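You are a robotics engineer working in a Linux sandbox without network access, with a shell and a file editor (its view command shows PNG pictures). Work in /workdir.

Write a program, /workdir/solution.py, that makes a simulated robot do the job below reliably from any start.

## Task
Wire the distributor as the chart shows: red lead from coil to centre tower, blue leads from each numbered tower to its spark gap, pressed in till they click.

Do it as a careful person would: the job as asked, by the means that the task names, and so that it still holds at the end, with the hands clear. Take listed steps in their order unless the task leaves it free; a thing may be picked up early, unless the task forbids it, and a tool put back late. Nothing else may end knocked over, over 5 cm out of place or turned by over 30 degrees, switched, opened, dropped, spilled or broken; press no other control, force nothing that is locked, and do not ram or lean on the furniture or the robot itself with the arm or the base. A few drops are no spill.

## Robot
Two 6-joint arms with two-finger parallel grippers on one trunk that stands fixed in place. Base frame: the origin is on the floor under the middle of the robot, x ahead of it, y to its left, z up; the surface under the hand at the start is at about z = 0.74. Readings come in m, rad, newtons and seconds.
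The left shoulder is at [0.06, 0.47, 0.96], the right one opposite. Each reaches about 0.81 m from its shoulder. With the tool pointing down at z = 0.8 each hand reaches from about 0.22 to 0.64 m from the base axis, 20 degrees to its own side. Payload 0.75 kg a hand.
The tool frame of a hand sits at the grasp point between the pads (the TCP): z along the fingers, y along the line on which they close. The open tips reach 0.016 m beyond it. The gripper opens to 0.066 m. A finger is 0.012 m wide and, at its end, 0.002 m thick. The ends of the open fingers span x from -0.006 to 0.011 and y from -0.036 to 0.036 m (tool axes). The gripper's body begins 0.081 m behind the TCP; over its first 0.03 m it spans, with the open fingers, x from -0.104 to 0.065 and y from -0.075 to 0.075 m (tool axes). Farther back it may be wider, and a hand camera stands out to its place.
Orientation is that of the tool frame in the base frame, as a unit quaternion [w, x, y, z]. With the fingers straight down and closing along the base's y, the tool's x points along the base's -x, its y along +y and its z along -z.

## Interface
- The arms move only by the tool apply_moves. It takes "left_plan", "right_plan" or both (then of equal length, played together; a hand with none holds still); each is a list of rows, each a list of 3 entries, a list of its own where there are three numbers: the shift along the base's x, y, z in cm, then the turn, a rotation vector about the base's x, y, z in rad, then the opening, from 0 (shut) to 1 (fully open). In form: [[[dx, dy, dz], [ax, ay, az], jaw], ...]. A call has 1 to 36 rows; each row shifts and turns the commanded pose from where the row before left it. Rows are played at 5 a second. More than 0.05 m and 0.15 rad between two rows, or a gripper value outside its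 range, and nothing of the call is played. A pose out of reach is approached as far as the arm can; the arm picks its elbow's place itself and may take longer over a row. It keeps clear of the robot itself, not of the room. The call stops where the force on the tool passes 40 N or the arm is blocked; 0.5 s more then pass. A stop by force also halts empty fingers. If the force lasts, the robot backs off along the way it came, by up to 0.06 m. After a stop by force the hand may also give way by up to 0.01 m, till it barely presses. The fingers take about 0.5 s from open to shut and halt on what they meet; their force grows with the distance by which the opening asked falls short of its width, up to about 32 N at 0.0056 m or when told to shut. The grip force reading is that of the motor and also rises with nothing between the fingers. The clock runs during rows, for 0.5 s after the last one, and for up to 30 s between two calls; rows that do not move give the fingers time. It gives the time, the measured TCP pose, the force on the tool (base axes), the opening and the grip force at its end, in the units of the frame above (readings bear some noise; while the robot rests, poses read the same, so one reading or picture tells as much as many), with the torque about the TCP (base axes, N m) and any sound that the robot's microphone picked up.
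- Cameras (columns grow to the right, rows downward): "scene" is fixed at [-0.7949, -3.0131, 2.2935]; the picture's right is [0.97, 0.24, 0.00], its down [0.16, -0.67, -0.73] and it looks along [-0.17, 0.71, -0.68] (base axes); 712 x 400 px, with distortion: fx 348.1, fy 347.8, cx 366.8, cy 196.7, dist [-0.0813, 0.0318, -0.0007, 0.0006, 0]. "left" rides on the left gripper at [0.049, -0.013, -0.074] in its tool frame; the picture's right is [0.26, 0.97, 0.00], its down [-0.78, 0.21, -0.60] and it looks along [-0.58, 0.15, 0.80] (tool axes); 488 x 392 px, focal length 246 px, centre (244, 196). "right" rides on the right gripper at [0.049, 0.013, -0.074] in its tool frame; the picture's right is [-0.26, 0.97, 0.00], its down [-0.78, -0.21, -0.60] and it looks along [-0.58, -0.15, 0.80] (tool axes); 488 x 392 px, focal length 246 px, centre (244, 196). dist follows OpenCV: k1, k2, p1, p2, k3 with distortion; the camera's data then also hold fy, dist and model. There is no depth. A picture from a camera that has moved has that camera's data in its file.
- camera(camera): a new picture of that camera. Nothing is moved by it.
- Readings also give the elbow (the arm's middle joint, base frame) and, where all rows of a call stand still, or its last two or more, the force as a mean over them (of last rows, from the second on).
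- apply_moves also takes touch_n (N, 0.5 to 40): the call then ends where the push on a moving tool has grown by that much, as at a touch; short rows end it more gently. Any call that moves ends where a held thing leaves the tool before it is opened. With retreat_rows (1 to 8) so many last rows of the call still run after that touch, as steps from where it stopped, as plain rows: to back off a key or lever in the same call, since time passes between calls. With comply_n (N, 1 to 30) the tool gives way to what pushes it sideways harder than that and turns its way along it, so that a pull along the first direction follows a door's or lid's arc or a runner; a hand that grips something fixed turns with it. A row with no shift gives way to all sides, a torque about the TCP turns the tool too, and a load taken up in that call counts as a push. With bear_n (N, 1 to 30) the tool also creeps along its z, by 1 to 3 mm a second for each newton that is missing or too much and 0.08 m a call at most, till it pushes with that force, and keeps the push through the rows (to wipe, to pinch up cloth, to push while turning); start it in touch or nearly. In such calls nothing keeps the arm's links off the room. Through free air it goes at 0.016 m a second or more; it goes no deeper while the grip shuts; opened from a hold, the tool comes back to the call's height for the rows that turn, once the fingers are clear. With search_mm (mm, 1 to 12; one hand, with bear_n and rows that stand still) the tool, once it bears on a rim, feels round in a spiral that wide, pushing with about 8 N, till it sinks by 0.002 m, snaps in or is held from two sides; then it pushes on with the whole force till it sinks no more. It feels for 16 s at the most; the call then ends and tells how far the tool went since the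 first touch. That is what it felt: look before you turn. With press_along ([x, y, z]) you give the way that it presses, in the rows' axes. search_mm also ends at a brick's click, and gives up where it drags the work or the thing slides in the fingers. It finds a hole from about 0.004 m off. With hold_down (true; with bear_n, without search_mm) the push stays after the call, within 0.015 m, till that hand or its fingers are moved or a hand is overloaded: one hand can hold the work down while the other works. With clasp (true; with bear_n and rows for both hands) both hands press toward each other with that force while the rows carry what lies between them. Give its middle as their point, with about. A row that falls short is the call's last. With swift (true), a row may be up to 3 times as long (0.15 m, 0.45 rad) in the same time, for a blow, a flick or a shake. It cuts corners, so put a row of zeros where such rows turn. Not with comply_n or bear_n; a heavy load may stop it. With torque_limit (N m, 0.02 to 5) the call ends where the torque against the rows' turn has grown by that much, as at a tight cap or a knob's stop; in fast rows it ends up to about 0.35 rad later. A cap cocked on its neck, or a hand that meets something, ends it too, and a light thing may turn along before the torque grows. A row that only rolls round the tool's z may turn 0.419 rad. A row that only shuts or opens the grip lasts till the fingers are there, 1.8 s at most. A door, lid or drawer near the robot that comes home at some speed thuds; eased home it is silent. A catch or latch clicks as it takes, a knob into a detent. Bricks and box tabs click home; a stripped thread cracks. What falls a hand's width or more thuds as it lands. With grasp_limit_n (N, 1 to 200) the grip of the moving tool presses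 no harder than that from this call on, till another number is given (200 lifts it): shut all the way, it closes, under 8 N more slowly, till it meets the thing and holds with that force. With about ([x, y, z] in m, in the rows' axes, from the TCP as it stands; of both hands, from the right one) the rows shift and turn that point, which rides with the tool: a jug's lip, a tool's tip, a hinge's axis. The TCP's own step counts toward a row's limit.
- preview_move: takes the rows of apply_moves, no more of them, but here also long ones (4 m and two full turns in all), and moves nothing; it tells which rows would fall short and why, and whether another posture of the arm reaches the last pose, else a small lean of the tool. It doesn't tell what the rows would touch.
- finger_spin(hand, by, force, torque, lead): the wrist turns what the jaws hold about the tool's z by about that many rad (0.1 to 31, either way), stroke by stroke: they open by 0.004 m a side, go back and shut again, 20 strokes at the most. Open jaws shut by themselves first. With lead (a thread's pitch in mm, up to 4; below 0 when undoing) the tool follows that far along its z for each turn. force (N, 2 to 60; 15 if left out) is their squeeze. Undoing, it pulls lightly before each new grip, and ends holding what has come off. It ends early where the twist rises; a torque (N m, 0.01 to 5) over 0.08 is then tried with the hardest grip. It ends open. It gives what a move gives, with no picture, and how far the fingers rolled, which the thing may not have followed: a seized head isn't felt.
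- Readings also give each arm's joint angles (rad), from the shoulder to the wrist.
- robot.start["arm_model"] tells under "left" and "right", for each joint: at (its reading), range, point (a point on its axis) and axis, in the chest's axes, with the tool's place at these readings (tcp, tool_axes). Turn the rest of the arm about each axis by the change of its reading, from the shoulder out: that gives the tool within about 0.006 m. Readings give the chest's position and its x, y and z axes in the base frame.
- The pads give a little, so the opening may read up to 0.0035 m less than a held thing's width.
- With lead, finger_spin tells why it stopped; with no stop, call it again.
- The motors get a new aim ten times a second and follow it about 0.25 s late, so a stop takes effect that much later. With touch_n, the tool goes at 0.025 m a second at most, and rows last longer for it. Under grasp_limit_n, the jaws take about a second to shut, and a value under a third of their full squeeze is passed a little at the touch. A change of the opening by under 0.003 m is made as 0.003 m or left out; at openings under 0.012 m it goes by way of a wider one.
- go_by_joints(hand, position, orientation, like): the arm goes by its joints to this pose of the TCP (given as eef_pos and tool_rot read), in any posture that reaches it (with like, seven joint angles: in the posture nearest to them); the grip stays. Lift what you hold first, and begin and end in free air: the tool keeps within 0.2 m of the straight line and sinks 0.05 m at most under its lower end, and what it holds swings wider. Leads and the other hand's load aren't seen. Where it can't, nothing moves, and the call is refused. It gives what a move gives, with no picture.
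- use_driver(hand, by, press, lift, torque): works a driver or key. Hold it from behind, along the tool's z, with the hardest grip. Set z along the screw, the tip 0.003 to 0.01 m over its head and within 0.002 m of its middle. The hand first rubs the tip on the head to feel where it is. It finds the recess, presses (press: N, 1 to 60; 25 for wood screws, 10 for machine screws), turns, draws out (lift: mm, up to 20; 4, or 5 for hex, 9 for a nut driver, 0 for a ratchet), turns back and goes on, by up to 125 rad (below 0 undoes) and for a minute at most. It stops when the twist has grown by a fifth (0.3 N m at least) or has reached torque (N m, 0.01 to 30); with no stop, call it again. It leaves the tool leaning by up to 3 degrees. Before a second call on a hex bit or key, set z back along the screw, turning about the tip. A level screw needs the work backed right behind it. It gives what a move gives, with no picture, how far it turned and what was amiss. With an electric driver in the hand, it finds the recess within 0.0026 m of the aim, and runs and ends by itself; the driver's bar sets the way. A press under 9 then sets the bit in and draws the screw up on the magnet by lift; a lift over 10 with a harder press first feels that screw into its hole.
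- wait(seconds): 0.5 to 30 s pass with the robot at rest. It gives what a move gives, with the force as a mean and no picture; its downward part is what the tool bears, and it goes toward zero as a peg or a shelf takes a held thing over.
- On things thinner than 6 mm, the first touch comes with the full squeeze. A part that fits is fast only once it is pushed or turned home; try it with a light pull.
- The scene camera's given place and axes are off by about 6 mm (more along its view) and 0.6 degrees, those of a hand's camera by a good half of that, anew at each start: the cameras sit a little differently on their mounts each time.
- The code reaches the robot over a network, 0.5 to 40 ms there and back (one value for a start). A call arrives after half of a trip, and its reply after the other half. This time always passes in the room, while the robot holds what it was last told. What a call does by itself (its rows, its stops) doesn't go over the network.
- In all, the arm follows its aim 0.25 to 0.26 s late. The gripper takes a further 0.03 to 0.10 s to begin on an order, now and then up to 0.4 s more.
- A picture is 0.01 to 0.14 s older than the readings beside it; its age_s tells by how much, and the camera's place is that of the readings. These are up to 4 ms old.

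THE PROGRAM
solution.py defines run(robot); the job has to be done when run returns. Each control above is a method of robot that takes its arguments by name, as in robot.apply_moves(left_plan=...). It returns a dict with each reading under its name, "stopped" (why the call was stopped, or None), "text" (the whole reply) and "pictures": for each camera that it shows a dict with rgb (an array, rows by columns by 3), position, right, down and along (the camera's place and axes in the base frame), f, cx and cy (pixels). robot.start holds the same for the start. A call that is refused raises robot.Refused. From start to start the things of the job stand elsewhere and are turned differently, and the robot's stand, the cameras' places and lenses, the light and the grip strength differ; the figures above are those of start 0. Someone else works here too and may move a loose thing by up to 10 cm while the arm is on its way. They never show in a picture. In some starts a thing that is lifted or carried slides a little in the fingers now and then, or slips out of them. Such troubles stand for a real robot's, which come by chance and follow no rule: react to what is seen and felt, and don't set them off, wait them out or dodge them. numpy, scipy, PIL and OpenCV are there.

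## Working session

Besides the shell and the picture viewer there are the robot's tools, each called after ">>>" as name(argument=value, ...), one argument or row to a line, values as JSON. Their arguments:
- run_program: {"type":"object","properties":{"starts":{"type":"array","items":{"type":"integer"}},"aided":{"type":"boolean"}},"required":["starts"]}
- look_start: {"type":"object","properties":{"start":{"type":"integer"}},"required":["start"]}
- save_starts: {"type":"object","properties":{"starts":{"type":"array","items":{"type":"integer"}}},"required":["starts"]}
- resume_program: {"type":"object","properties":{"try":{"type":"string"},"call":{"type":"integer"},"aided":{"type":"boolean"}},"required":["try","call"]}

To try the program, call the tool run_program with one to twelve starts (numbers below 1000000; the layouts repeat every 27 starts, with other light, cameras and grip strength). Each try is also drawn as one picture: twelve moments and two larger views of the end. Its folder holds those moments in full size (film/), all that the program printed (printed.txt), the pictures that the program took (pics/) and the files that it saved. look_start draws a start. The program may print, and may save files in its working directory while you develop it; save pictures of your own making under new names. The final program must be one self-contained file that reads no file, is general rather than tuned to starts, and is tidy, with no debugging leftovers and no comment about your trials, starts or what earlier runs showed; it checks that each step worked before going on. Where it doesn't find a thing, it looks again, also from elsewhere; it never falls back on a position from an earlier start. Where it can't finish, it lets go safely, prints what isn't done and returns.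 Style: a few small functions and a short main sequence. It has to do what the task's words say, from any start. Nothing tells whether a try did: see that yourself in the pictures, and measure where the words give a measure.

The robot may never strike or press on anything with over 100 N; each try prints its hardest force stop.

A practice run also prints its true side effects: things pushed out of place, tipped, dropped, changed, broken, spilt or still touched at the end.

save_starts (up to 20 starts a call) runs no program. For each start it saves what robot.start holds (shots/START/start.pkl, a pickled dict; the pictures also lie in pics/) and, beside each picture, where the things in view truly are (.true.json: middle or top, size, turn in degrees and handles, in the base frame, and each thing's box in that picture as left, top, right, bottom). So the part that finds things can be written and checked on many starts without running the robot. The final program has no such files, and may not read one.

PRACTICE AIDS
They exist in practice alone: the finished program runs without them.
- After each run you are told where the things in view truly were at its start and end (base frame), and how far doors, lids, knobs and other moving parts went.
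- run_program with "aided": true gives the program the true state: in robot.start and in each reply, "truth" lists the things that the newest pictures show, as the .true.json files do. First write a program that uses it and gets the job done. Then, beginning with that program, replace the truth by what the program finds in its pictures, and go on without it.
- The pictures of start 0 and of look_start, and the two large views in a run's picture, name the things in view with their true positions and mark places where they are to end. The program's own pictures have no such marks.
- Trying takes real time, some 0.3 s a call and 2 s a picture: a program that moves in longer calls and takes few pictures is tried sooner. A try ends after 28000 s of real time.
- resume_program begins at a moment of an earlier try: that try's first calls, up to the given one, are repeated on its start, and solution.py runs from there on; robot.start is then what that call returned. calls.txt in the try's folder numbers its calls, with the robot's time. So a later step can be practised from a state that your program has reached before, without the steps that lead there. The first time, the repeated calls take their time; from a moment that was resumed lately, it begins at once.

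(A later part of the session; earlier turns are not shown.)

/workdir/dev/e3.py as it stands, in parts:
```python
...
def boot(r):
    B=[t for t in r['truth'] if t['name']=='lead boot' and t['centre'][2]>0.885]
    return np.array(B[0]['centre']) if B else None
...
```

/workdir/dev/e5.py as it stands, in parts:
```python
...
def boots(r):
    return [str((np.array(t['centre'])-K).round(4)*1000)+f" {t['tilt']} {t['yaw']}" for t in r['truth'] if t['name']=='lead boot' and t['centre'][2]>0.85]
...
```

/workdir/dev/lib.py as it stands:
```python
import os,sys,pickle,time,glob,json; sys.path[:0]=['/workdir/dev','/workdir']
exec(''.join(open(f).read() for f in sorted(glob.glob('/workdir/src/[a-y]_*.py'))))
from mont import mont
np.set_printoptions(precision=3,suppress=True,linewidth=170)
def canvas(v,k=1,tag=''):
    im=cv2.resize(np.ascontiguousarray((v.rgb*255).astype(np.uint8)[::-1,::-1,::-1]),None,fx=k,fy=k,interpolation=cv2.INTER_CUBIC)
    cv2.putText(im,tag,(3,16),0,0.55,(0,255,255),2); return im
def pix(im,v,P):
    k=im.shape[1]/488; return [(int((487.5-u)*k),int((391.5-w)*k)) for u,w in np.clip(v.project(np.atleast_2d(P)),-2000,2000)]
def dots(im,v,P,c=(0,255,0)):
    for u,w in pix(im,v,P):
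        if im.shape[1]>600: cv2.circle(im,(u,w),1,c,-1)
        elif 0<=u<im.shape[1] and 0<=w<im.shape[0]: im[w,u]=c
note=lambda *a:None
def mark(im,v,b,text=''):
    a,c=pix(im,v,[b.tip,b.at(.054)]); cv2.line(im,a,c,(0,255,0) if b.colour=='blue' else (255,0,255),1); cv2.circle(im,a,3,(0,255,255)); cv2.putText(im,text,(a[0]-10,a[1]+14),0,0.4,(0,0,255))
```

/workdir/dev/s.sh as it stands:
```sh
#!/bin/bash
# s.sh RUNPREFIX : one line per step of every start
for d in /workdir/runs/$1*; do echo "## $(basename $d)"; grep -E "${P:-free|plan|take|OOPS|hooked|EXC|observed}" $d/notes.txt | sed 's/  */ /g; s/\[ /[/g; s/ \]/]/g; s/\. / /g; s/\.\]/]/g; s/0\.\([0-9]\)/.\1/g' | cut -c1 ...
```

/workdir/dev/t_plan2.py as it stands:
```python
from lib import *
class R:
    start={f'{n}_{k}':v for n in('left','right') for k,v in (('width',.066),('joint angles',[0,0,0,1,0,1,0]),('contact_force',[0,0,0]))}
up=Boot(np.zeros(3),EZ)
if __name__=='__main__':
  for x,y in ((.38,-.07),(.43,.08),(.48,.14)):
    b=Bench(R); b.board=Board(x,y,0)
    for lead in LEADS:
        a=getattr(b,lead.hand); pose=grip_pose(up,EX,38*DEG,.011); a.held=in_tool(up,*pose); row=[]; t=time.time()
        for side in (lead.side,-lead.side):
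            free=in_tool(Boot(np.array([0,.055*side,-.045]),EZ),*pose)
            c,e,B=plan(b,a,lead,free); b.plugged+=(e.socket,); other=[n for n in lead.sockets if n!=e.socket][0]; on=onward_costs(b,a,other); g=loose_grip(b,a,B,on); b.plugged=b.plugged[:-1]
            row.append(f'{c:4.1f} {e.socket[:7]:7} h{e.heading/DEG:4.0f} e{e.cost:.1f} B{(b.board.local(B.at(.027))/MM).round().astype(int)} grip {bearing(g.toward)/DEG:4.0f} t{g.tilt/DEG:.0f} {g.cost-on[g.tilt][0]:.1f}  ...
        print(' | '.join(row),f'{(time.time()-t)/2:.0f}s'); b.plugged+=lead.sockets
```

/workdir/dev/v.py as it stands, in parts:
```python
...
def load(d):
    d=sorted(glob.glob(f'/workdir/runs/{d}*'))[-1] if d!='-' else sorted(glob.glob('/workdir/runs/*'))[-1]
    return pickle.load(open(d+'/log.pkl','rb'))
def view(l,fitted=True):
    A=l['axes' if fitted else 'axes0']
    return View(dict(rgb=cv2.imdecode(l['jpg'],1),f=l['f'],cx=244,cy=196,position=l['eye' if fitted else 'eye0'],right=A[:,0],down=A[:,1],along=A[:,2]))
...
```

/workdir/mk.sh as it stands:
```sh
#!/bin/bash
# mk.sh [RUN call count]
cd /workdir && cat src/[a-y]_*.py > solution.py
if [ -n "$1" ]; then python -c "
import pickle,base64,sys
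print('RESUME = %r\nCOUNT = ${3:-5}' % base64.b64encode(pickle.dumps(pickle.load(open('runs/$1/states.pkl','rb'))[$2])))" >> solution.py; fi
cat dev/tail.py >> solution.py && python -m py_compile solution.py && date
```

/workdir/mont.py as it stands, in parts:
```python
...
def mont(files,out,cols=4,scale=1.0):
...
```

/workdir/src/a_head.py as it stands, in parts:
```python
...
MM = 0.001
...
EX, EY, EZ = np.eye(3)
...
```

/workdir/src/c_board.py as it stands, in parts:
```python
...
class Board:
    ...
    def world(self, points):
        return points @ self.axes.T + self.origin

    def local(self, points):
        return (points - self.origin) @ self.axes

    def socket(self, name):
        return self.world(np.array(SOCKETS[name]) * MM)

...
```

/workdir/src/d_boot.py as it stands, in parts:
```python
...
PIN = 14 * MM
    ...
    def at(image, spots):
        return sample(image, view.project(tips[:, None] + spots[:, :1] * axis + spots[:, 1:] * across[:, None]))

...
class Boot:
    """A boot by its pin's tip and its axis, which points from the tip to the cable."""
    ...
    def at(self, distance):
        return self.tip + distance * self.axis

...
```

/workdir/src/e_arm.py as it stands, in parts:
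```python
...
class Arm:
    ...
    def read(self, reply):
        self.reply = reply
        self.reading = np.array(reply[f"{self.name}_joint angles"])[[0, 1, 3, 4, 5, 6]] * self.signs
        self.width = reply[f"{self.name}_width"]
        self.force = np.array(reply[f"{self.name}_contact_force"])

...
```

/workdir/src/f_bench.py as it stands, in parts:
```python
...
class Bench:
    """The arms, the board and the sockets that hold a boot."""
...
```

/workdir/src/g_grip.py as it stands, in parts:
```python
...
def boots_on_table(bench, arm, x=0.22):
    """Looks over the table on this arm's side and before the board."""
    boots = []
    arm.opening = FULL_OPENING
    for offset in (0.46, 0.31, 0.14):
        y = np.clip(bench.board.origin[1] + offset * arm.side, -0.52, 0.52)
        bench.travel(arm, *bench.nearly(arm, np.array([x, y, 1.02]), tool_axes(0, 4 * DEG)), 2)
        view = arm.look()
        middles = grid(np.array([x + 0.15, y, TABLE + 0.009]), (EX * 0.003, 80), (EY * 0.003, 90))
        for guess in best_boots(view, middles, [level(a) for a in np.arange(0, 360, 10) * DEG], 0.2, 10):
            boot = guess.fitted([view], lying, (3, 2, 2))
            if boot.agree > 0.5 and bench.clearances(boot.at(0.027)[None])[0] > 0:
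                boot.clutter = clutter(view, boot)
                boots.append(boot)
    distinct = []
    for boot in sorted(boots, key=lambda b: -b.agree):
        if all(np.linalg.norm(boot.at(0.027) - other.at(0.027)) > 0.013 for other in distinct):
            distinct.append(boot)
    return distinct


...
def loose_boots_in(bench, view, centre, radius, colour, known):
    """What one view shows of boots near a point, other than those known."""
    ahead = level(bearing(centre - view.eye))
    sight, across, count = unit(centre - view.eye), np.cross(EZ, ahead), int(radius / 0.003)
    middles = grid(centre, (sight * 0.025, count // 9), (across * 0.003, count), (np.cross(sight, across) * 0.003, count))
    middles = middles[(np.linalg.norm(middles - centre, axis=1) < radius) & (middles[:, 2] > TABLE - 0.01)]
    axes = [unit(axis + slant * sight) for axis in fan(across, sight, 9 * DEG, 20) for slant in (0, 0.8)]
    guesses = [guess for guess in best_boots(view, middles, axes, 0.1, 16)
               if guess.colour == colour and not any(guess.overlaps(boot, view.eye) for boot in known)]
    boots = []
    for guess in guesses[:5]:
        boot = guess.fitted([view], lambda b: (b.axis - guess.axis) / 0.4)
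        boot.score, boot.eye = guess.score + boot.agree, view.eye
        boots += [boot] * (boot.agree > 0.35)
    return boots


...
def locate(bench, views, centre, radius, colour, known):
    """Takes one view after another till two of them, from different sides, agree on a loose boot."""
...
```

>>> run_program(
  starts=[4,7,15,17,12,0],
)

```text
start 4: the program ran to its end; ended at 104 s after 52 calls; force stops 0; side effects: wj lead a is still touched; picture: runs/023_start4/film.png
truly, at the start (base frame, m): red ignition lead middle [0.457, 0.191, 0.744]; lead boot middle [0.349, 0.186, 0.748], turned -75.0 degrees; lead boot middle [0.361, 0.143, 0.748], turned -75.0 degrees; blue ignition lead middle [0.467, 0.293, 0.744]; lead boot middle [0.343, 0.302, 0.748], turned -84.0 degrees; lead boot middle [0.347, 0.258, 0.748], turned -84.0 degrees; blue ignition lead middle [0.488, -0.337, 0.744]; lead boot middle [0.381, -0.276, 0.748], turned -110.0 degrees; lead boot middle [0.366, -0.317, 0.748], turned -110.0 degrees; blue ignition lead middle [0.484, -0.426, 0.744]; lead boot middle [0.367, -0.384, 0.748], turned -100.0 degrees; lead boot middle [0.36, -0.427, 0.748], turned -100.0 degrees; blue ignition lead middle [0.557, -0.509, 0.744]; lead boot middle [0.436, -0.48, 0.748], turned -93.0 degrees; lead boot middle [0.434, -0.524, 0.748], turned -93.0 degrees
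truly, at the end (base frame, m): red ignition lead middle [0.233, 0.133, 1.047]; lead boot middle [0.252, 0.178, 0.964], turned -133.0 degrees; lead boot middle [0.234, 0.136, 0.929], turned -130.0 degrees; blue ignition lead middle [0.467, 0.293, 0.744]; lead boot middle [0.343, 0.302, 0.748], turned -84.0 degrees; lead boot middle [0.347, 0.258, 0.748], turned -84.0 degrees; blue ignition lead middle [0.488, -0.337, 0.744]; blue ignition lead middle [0.484, -0.426, 0.744]; blue ignition lead middle [0.557, -0.509, 0.744]
TypeError("can't multiply sequence by non-int of type 'numpy.bool'")

start 7: the program ran to its end; ended at 114 s after 55 calls; force stops 0; side effects: wj lead a is still touched; picture: runs/023_start7/film.png
truly, at the start (base frame, m): red ignition lead middle [0.325, 0.287, 0.747]; lead boot middle [0.26, 0.26, 0.748], turned -108.0 degrees; lead boot middle [0.285, 0.2, 0.748], turned -99.0 degrees; blue ignition lead middle [0.508, 0.418, 0.744]; lead boot middle [0.384, 0.431, 0.748], turned -86.0 degrees; lead boot middle [0.387, 0.388, 0.748], turned -86.0 degrees; blue ignition lead middle [0.409, -0.151, 0.744]; lead boot middle [0.29, -0.116, 0.748], turned -96.0 degrees; lead boot middle [0.285, -0.16, 0.748], turned -96.0 degrees; blue ignition lead middle [0.381, -0.254, 0.744]; lead boot middle [0.266, -0.207, 0.748], turned -102.0 degrees; lead boot middle [0.257, -0.25, 0.748], turned -102.0 degrees; blue ignition lead middle [0.401, -0.438, 0.744]; lead boot middle [0.305, -0.36, 0.748], turned -119.0 degrees; lead boot middle [0.284, -0.398, 0.748], turned -119.0 degrees
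truly, at the end (base frame, m): red ignition lead middle [0.306, 0.347, 0.975]; lead boot middle [0.252, 0.327, 0.967], turned -149.0 degrees; lead boot middle [0.287, 0.341, 0.877], turned -148.0 degrees; blue ignition lead middle [0.508, 0.418, 0.744]; lead boot middle [0.384, 0.431, 0.748], turned -86.0 degrees; lead boot middle [0.387, 0.388, 0.748], turned -86.0 degrees; blue ignition lead middle [0.381, -0.254, 0.744]
TypeError("can't multiply sequence by non-int of type 'numpy.bool'")

start 15: the program ran to its end; ended at 116 s after 57 calls; force stops 0; side effects: wj lead a is still touched; picture: runs/023_start15/film.png
truly, at the start (base frame, m): red ignition lead middle [0.374, 0.221, 0.758]; lead boot middle [0.282, 0.273, 0.748], turned -109.0 degrees; lead boot middle [0.268, 0.231, 0.748], turned -109.0 degrees; blue ignition lead middle [0.43, 0.429, 0.744]; lead boot middle [0.31, 0.461, 0.748], turned -95.0 degrees; lead boot middle [0.306, 0.417, 0.748], turned -95.0 degrees; blue ignition lead middle [0.423, -0.125, 0.744]; lead boot middle [0.297, -0.141, 0.748], turned -59.0 degrees; lead boot middle [0.319, -0.178, 0.748], turned -59.0 degrees; blue ignition lead middle [0.523, -0.215, 0.744]; lead boot middle [0.399, -0.206, 0.748], turned -84.0 degrees; lead boot middle [0.404, -0.25, 0.748], turned -84.0 degrees; blue ignition lead middle [0.375, -0.34, 0.744]; lead boot middle [0.273, -0.27, 0.748], turned -115.0 degrees; lead boot middle [0.254, -0.31, 0.748], turned -115.0 degrees; wiring chart middle [0.689, 0.138, 0.873], turned -89.0 degrees
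truly, at the end (base frame, m): red ignition lead middle [0.211, 0.328, 1.05]; lead boot middle [0.251, 0.33, 0.966], turned -146.0 degrees; lead boot middle [0.215, 0.325, 0.934], turned -149.0 degrees; blue ignition lead middle [0.43, 0.429, 0.744]; lead boot middle [0.31, 0.461, 0.748], turned -95.0 degrees; lead boot middle [0.306, 0.417, 0.748], turned -95.0 degrees; blue ignition lead middle [0.423, -0.125, 0.744]; lead boot middle [0.297, -0.141, 0.748], turned -59.0 degrees; lead boot middle [0.319, -0.178, 0.748], turned -59.0 degrees; blue ignition lead middle [0.523, -0.215, 0.744]; lead boot middle [0.399, -0.206, 0.748], turned -84.0 degrees; lead boot middle [0.404, -0.25, 0.748], turned -84.0 degrees; blue ignition lead middle [0.375, -0.34, 0.744]; lead boot middle [0.273, -0.27, 0.748], turned -115.0 degrees
TypeError("can't multiply sequence by non-int of type 'numpy.bool'")

start 17: the program ran to its end; ended at 109 s after 53 calls; force stops 0; side effects: wj lead a is still touched; picture: runs/023_start17/film.png
truly, at the start (base frame, m): red ignition lead middle [0.35, 0.196, 0.744]; lead boot middle [0.245, 0.216, 0.748], turned -89.0 degrees; lead boot middle [0.244, 0.172, 0.748], turned -89.0 degrees; blue ignition lead middle [0.485, 0.312, 0.744]; lead boot middle [0.36, 0.314, 0.748], turned -81.0 degrees; lead boot middle [0.368, 0.27, 0.748], turned -81.0 degrees; blue ignition lead middle [0.409, -0.216, 0.744]; lead boot middle [0.282, -0.212, 0.748], turned -73.0 degrees; lead boot middle [0.296, -0.254, 0.748], turned -73.0 degrees; blue ignition lead middle [0.384, -0.336, 0.744]; lead boot middle [0.264, -0.306, 0.748], turned -94.0 degrees; lead boot middle [0.261, -0.35, 0.748], turned -94.0 degrees;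 blue ignition lead middle [0.386, -0.488, 0.744]; lead boot middle [0.28, -0.425, 0.748], turned -111.0 degrees; lead boot middle [0.264, -0.466, 0.748], turned -111.0 degrees; wiring chart middle [0.704, 0.07, 0.873], turned -87.0 degrees
truly, at the end (base frame, m): red ignition lead middle [0.21, 0.211, 1.049]; lead boot middle [0.253, 0.231, 0.966], turned -157.0 degrees; lead boot middle [0.214, 0.211, 0.931], turned -157.0 degrees; blue ignition lead middle [0.485, 0.312, 0.744]; lead boot middle [0.36, 0.314, 0.748], turned -81.0 degrees; lead boot middle [0.368, 0.27, 0.748], turned -81.0 degrees; blue ignition lead middle [0.409, -0.216, 0.744]; lead boot middle [0.282, -0.212, 0.748], turned -73.0 degrees; lead boot middle [0.296, -0.254, 0.748], turned -73.0 degrees; blue ignition lead middle [0.384, -0.336, 0.744]; lead boot middle [0.264, -0.306, 0.748], turned -94.0 degrees; lead boot middle [0.261, -0.35, 0.748], turned -94.0 degrees; blue ignition lead middle [0.386, -0.488, 0.744]
TypeError("can't multiply sequence by non-int of type 'numpy.bool'")

start 12: the program ran to its end; ended at 114 s after 55 calls; force stops 0; side effects: wj lead a is still touched; picture: runs/023_start12/film.png
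truly, at the start (base frame, m): red ignition lead middle [0.525, 0.236, 0.744]; lead boot middle [0.436, 0.283, 0.748], turned -119.0 degrees; lead boot middle [0.415, 0.244, 0.748], turned -119.0 degrees; blue ignition lead middle [0.489, 0.355, 0.744]; lead boot middle [0.369, 0.389, 0.748], turned -96.0 degrees; lead boot middle [0.365, 0.346, 0.748], turned -96.0 degrees; blue ignition lead middle [0.422, -0.159, 0.745]; lead boot middle [0.324, -0.085, 0.748], turned -92.0 degrees; lead boot middle [0.323, -0.129, 0.748], turned -92.0 degrees; blue ignition lead middle [0.421, -0.275, 0.744]; lead boot middle [0.307, -0.226, 0.748], turned -103.0 degrees; lead boot middle [0.297, -0.269, 0.748], turned -103.0 degrees; blue ignition lead middle [0.47, -0.416, 0.744]; lead boot middle [0.37, -0.343, 0.748], turned -116.0 degrees; lead boot middle [0.35, -0.382, 0.748], turned -116.0 degrees
truly, at the end (base frame, m): red ignition lead middle [0.272, 0.282, 1.058]; lead boot middle [0.258, 0.28, 0.967], turned -144.0 degrees; lead boot middle [0.278, 0.276, 0.947], turned -140.0 degrees; blue ignition lead middle [0.489, 0.355, 0.744]; lead boot middle [0.369, 0.389, 0.748], turned -96.0 degrees; lead boot middle [0.365, 0.346, 0.748], turned -96.0 degrees; blue ignition lead middle [0.422, -0.159, 0.745]; blue ignition lead middle [0.421, -0.275, 0.744]; blue ignition lead middle [0.47, -0.416, 0.744]
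TypeError("can't multiply sequence by non-int of type 'numpy.bool'")

start 0: the program ran to its end; ended at 155 s after 86 calls; force stops 0; side effects: wj lead b is still touched; wj lead a is still touched; picture: runs/023_start0/film.png
truly, at the start (base frame, m): red ignition lead middle [0.365, 0.243, 0.747]; lead boot middle [0.275, 0.212, 0.748], turned -73.0 degrees; lead boot middle [0.272, 0.19, 0.75], turned -67.0 degrees; blue ignition lead middle [0.452, 0.363, 0.744]; lead boot middle [0.333, 0.396, 0.748], turned -95.0 degrees; lead boot middle [0.329, 0.352, 0.748], turned -95.0 degrees; blue ignition lead middle [0.375, -0.177, 0.744]; blue ignition lead middle [0.429, -0.263, 0.746]; lead boot middle [0.316, -0.229, 0.75], turned 67.0 degrees; lead boot middle [0.308, -0.263, 0.748], turned 94.0 degrees; blue ignition lead middle [0.403, -0.387, 0.744]; lead boot middle [0.28, -0.39, 0.748], turned -79.0 degrees; lead boot middle [0.285, -0.433, 0.748], turned -78.0 degrees; wiring chart middle [0.699, 0.027, 0.873], turned -79.0 degrees
truly, at the end (base frame, m): red ignition lead middle [0.257, 0.292, 1.069]; lead boot middle [0.267, 0.3, 0.971], turned -135.0 degrees; lead boot middle [0.245, 0.276, 0.965], turned -135.0 degrees; blue ignition lead middle [0.452, 0.363, 0.744]; lead boot middle [0.333, 0.396, 0.748], turned -95.0 degrees; lead boot middle [0.329, 0.352, 0.748], turned -95.0 degrees; blue ignition lead middle [0.375, -0.177, 0.744]; blue ignition lead middle [0.429, -0.263, 0.746]; blue ignition lead middle [0.403, -0.387, 0.744]
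TypeError("can't multiply sequence by non-int of type 'numpy.bool'")
```

```bash
cd /workdir && python - <<'EOF'
s=open('src/g_grip.py').read()
s=s.replace('''        boots += [boot] * (boot.agree > 0.35)
    return boots
''','''        boots.append(boot)
    return [boot for boot in boots if boot.agree > 0.35]
''')
open('src/g_grip.py','w').write(s)
EOF
./mk.sh; P='chosen|held|OOPS|observed' W=150 dev/s.sh 023_start0; cd dev; cat > t_w.py <<'EOF'
from v import *
ims=[]
for d in sorted(glob.glob('/workdir/runs/023_*')):
    l=pickle.load(open(d+'/log.pkl','rb'))[-1]; ims.append(canvas(view(l),1,d[-7:]))
mont(ims,'/workdir/pics/a.png',3,1)
EOF
python t_w.py
```

```text
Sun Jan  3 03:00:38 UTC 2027
## 023_start0
c38 p12 chosen [.282 .209 .747] 38
c49 p15 held [-1.5 -2.2 13.1] [-.789 .014 -.614] 14.60
c50 p15 !! (stopped in row 5 (left hand): the held thing left the tool; the commanded pose is now the measured one)
c50 p15 OOPS the left arm did not get through its move (stopped in row 5 first_end/fetch/pick_up/go/move/follow/command
c52 p16 observed
c70 p19 chosen [.281 .176 .748] 38
c80 p22 held [-2 -1.5 9.4] [-.78 .021 -.626] 15.80
```

View /workdir/pics/a.png

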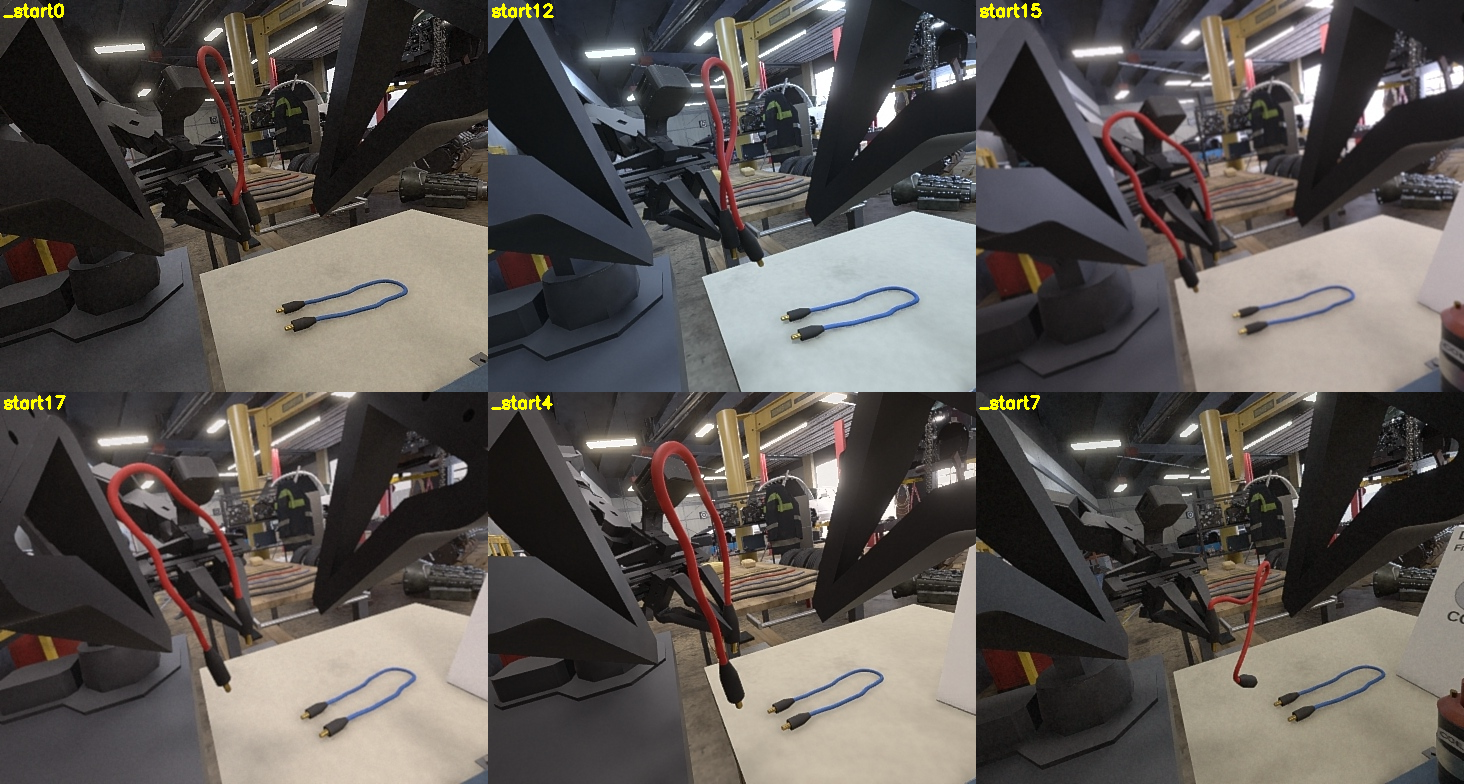

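```bash
cd /workdir/dev && cat > t_loc.py <<'EOF'
from t_plan2 import *
from v import load,view
for d,ids,c,col in (('022_start4',range(22,25),(10,100,120),'red'),('022_start4',range(97,103),(-10,-90,45),'blue'),('022_start5',range(109,118),(-10,-90,45),'blue'),('022_start5',range(127,134),(-10,-90,45),'blue')):
    log=load(d); st=pickle.load(open(f'/workdir/runs/{d}/states.pkl','rb')); ids=[i for i in ids if 'look_at' in log[i]['tag']]; l=log[ids[0]]
    b=Bench(R); b.board=Board(*l['board']); b.plugged=tuple(st[max(k for k in st if k<=l['call'])]['plugged'])
    def views():
        for i in ids:
            v=view(log[i]); v.board=b.board; yield v
    note=lambda *a:print('  ',*a); import lib; lib.note=note; t=time.time()
    try:
        B=locate(b,views(),b.board.world(np.array(c)*MM),.1,col,[Boot(b.board.socket(n)-PIN*EZ,EZ) for n in b.plugged]); print(d,(b.board.local(B.at(.027))/MM).round(),B.axis,B.score,time.time()-t)
    except Trouble as e: print(e)
EOF
python t_loc.py | sed 's/np.float[0-9]*//g' | cut -c1-170
```

```text
   seen [((1.54), (0.67))] pairs []
   seen [((1.35), (0.62)), ((0.64), (0.4)), ((0.64), (0.4))] pairs [(2.25), (-8.13)]
022_start4 [  5. 107. 121.] [-0.064  0.021  0.998] 2.246388498798613 1.5356783866882324
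   seen [((1.41), (0.83))] pairs []
   seen [((1.24), (0.66)), ((0.91), (0.39)), ((0.72), (0.4))] pairs [(2.19)]
022_start4 [ -7. -95.  40.] [0.193 0.008 0.981] 2.1851431416870177 1.2518799304962158
   seen [((1.18), (0.68)), ((0.76), (0.42)), ((0.57), (0.44))] pairs []
   seen [((1.07), (0.51))] pairs [(1.6), (-2.64), (-8.73)]
022_start5 [ -5. -94.  39.] [ 0.225 -0.026  0.974] 1.59915439082287 1.6566088199615479
   seen [((1.2), (0.68)), ((0.7), (0.44)), ((0.69), (0.48))] pairs []
   seen [((1.0), (0.5)), ((1.16), (0.69)), ((0.7), 0.38), ((0.72), (0.42))] pairs [(1.73), (-1.36), (-4.58)]
022_start5 [-11. -67.  39.] [ 0.282 -0.051  0.958] 1.7348593100293477 1.9873015880584717
```

>>> run_program(
  starts=[17,12],
)

```text
start 17: the program ran to its end; ended at 1407 s after 776 calls; force stops 4, the hardest at 47 N; side effects: none; picture: runs/024_start17/film.png
truly, at the start (base frame, m): red ignition lead middle [0.35, 0.196, 0.744]; lead boot middle [0.245, 0.216, 0.748], turned -89.0 degrees; lead boot middle [0.244, 0.172, 0.748], turned -89.0 degrees; blue ignition lead middle [0.485, 0.312, 0.744]; lead boot middle [0.36, 0.314, 0.748], turned -81.0 degrees; lead boot middle [0.368, 0.27, 0.748], turned -81.0 degrees; blue ignition lead middle [0.409, -0.216, 0.744]; lead boot middle [0.282, -0.212, 0.748], turned -73.0 degrees; lead boot middle [0.296, -0.254, 0.748], turned -73.0 degrees; blue ignition lead middle [0.384, -0.336, 0.744]; lead boot middle [0.264, -0.306, 0.748], turned -94.0 degrees; lead boot middle [0.261, -0.35, 0.748], turned -94.0 degrees; blue ignition lead middle [0.386, -0.488, 0.744]; lead boot middle [0.28, -0.425, 0.748], turned -111.0 degrees; lead boot middle [0.264, -0.466, 0.748], turned -111.0 degrees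; wiring chart middle [0.704, 0.07, 0.873], turned -87.0 degrees
truly, at the end (base frame, m): red ignition lead middle [0.48, 0.051, 1.001]; lead boot middle [0.48, 0.105, 0.898], turned -154.0 degrees; lead boot middle [0.48, 0.0, 0.901], turned 172.0 degrees; blue ignition lead middle [0.415, 0.01, 0.96]; lead boot middle [0.369, 0.015, 0.831], turned -171.0 degrees; lead boot middle [0.503, 0.024, 0.895], turned -82.0 degrees; blue ignition lead middle [0.366, -0.027, 0.946]; lead boot middle [0.368, -0.038, 0.833], turned -93.0 degrees; blue ignition lead middle [0.391, -0.087, 0.962]; lead boot middle [0.456, -0.024, 0.895], turned -30.0 degrees; lead boot middle [0.368, -0.143, 0.832], turned 2.0 degrees; blue ignition lead middle [0.412, -0.056, 0.971]; lead boot middle [0.504, -0.024, 0.895], turned -30.0 degrees; lead boot middle [0.368, -0.091, 0.831], turned -96.0 degrees
Not wired: tower 2

start 12: the program ran to its end; ended at 1506 s after 852 calls; force stops 0; side effects: none; picture: runs/024_start12/film.png
truly, at the start (base frame, m): red ignition lead middle [0.525, 0.236, 0.744]; lead boot middle [0.436, 0.283, 0.748], turned -119.0 degrees; lead boot middle [0.415, 0.244, 0.748], turned -119.0 degrees; blue ignition lead middle [0.489, 0.355, 0.744]; lead boot middle [0.369, 0.389, 0.748], turned -96.0 degrees; lead boot middle [0.365, 0.346, 0.748], turned -96.0 degrees; blue ignition lead middle [0.422, -0.159, 0.745]; lead boot middle [0.324, -0.085, 0.748], turned -92.0 degrees; lead boot middle [0.323, -0.129, 0.748], turned -92.0 degrees; blue ignition lead middle [0.421, -0.275, 0.744]; lead boot middle [0.307, -0.226, 0.748], turned -103.0 degrees; lead boot middle [0.297, -0.269, 0.748], turned -103.0 degrees;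 blue ignition lead middle [0.47, -0.416, 0.744]; lead boot middle [0.37, -0.343, 0.748], turned -116.0 degrees; lead boot middle [0.35, -0.382, 0.748], turned -116.0 degrees
truly, at the end (base frame, m): red ignition lead middle [0.54, 0.144, 0.99]; blue ignition lead middle [0.468, 0.082, 0.964]; blue ignition lead middle [0.464, 0.038, 0.947]; blue ignition lead middle [0.444, -0.041, 0.974]; lead boot middle [0.418, -0.094, 0.831], turned -27.0 degrees; lead boot middle [0.506, 0.026, 0.895], turned -2.0 degrees; blue ignition lead middle [0.466, -0.014, 0.975]
Not wired: centre tower
```

```bash
cd /workdir; dev/s.sh 024
```

```text
## 024_start12
c53 p16 free [27 -2 -13] [-.07 -.31 .95] True
c54 p16 plan coil -94 cost 4.54 [44 91 145] [-.3 .1 .95]
c92 p26 take [56 100 139] [-.29 .16 .94] cost 6.54 h -74 .24 38
c95 p27 OOPS the boot is not where it was expected second_end/take_loose/refind
c97 p28 observed
c123 p34 take [56 100 139] [-.3 .15 .94] cost 1.42 h -74 .24 38
c126 p35 OOPS the boot is not where it was expected second_end/take_loose/refind
c128 p36 observed
c154 p42 take [56 100 139] [-.3 .15 .94] cost 13.33 h -74 .24 38
c157 p43 OOPS the boot is not where it was expected second_end/take_loose/refind
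c159 p44 observed
c175 p46 take [55 100 140] [-.32 .14 .94] cost 14.18 h 43 .15 38
c181 p49 OOPS there is no room for the fingers at the loose boot second_end/take_loose
c183 p50 observed
c221 p58 free [2 63 -86] [-.06 .25 .97] True
c222 p58 plan tower 1 -24 cost 19.45 [101 93 69] [.04 .25 .97]
c226 p58 OOPS something is in the left hand's way first_end/put_down/go
c228 p59 observed
c266 p67 free [7 58 -84] [-.01 .22 .97] True
c267 p67 plan tower 1 -24 cost 19.55 [104 86 71] [.08 .21 .97]
c302 p77 take [21 121 129] [.34 .06 .94] cost 3.21 h 0 -.34 30
c403 p109 free [-19 67 -99] [-.19 .25 .95] True
c404 p109 plan tower 2 41 cost 28.08 [-33 76 56] [-.31 .06 .95]
c409 p109 OOPS the lead hangs awkwardly from this boot first_end
c439 p117 free [14 -40 -53] [.02 .38 .92] True
c440 p117 plan gap 2 76 cost 2.01 [-21 -22 39] [-.37 .11 .92]
c480 p128 take [-18 -27 40] [-.38 .13 .91] cost 9.12 h 106 -.25 38
c595 p168 free [44 -60 -102] [.11 -.22 .97] True
c596 p168 plan tower 3 11 cost 17.17 [126 -62 53] [.15 -.19 .97]
c599 p168 OOPS something is in the right hand's way first_end/put_down/go
c601 p169 observed
c637 p177 free [14 -70 -83] [.01 -.22 .98] True
c638 p177 plan tower 3 26 cost 1.64 [114 -68 72] [.11 -.19 .98]
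c670 p184 take [118 -62 81] [.14 -.19 .97] cost 1.27 h 70 .14 38
c739 p201 free [-11 -71 -101] [-.09 -.28 .95] True
c740 p201 plan tower 4 -4 cost 2.73 [7 -81 54] [-.11 -.28 .95]
c744 p201 OOPS something is in the right hand's way first_end/put_down/go
c779 p209 free [-3 -65 -83] [-.04 -.22 .97] True
c780 p209 plan gap 4 61 cost 22.73 [-9 -166 9] [.18 -.14 .97]
c809 p217 take [-11 -167 29] [.21 -.06 .98] cost 1.48 h 78 .01 30
## 024_start17
c55 p17 free [7 -45 -29] [.01 -.2 .98] True
c56 p17 plan coil -63 cost 2.33 [11 92 129] [-.17 -.1 .98]
c93 p27 take [13 95 123] [-.17 -.12 .98] cost .62 h 5 .18 38
c168 p48 free [-1 65 -74] [-.02 .18 .98] True
c169 p48 plan tower 1 -28 cost 17.91 [104 94 81] [.07 .17 .98]
c174 p48 OOPS the lead hangs awkwardly from this boot first_end
c203 p56 free [3 34 2] [-.03 -.54 .84] True
c204 p56 plan gap 1 -78 cost 4.31 [-29 31 94] [-.53 -.08 .84]
c233 p63 take [-54 46 72] [-.58 -.14 .8] cost 4.52 h -114 -.42 38
c301 p82 free [41 14 -4] [.12 .33 .93] True
c302 p82 plan gap 2 -8 cost 5.24 [-21 -18 88] [.17 .31 .93]
c346 p94 take [-63 -1 77] [.08 .23 .97] cost 11.78 h 89 -.23 30
c357 p98 OOPS the right arm did not get through its move (stopped in row 4 second_end/plug/travel/follow/command
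c359 p99 observed
c382 p104 take [-63 -3 77] [.08 .17 .98] cost 12.75 h 89 -.17 38
c393 p108 OOPS the right arm did not get through its move (stopped in row 4 second_end/plug/travel/follow/command
c395 p109 observed
c421 p115 take [-63 -4 78] [.04 .18 .98] cost 11.91 h 89 -.18 38
c431 p119 OOPS the right arm did not get through its move (stopped in row 4 second_end/plug/travel/follow/command
c433 p120 observed
c462 p127 take [-64 -5 77] [-.01 .16 .99] cost 11.70 h 89 -.16 38
c473 p131 OOPS the right arm did not get through its move (stopped in row 4 second_end/plug/travel/follow/command
c475 p132 observed
c510 p140 free [6 -59 -81] [.01 -.2 .98] True
c511 p140 plan tower 3 32 cost 12.39 [108 -59 74] [.11 -.16 .98]
c516 p140 OOPS the lead hangs awkwardly from this boot first_end
c546 p148 free [-3 -63 -86] [-.04 -.23 .97] True
c547 p148 plan tower 3 57 cost 11.71 [123 -50 69] [.17 -.16 .97]
c588 p162 take [133 -44 83] [.17 -.16 .97] cost 8.78 h 53 .03 38
c655 p181 free [-2 -66 -82] [-.07 -.25 .97] True
c656 p181 plan gap 4 62 cost 22.67 [-8 -166 10] [.19 -.18 .97]
c661 p181 OOPS the lead hangs awkwardly from this boot first_end
c692 p189 free [-6 -39 -6] [-.07 .6 .8] True
c693 p189 plan gap 4 102 cost 13.33 [-24 -130 86] [-.57 -.19 .8]
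c727 p199 take [-50 -152 72] [-.5 -.13 .85] cost 1.65 h 132 -.27 30
```

```bash
cd /workdir && python dev/v.py 024_start12 57,59,61,169,171,203 3 1; cp pics/a.png pics/b.png; python dev/v.py 024_start17 48,50,55,56,72,82,99,183,189 3 0.8
```

```text
(no output)
```

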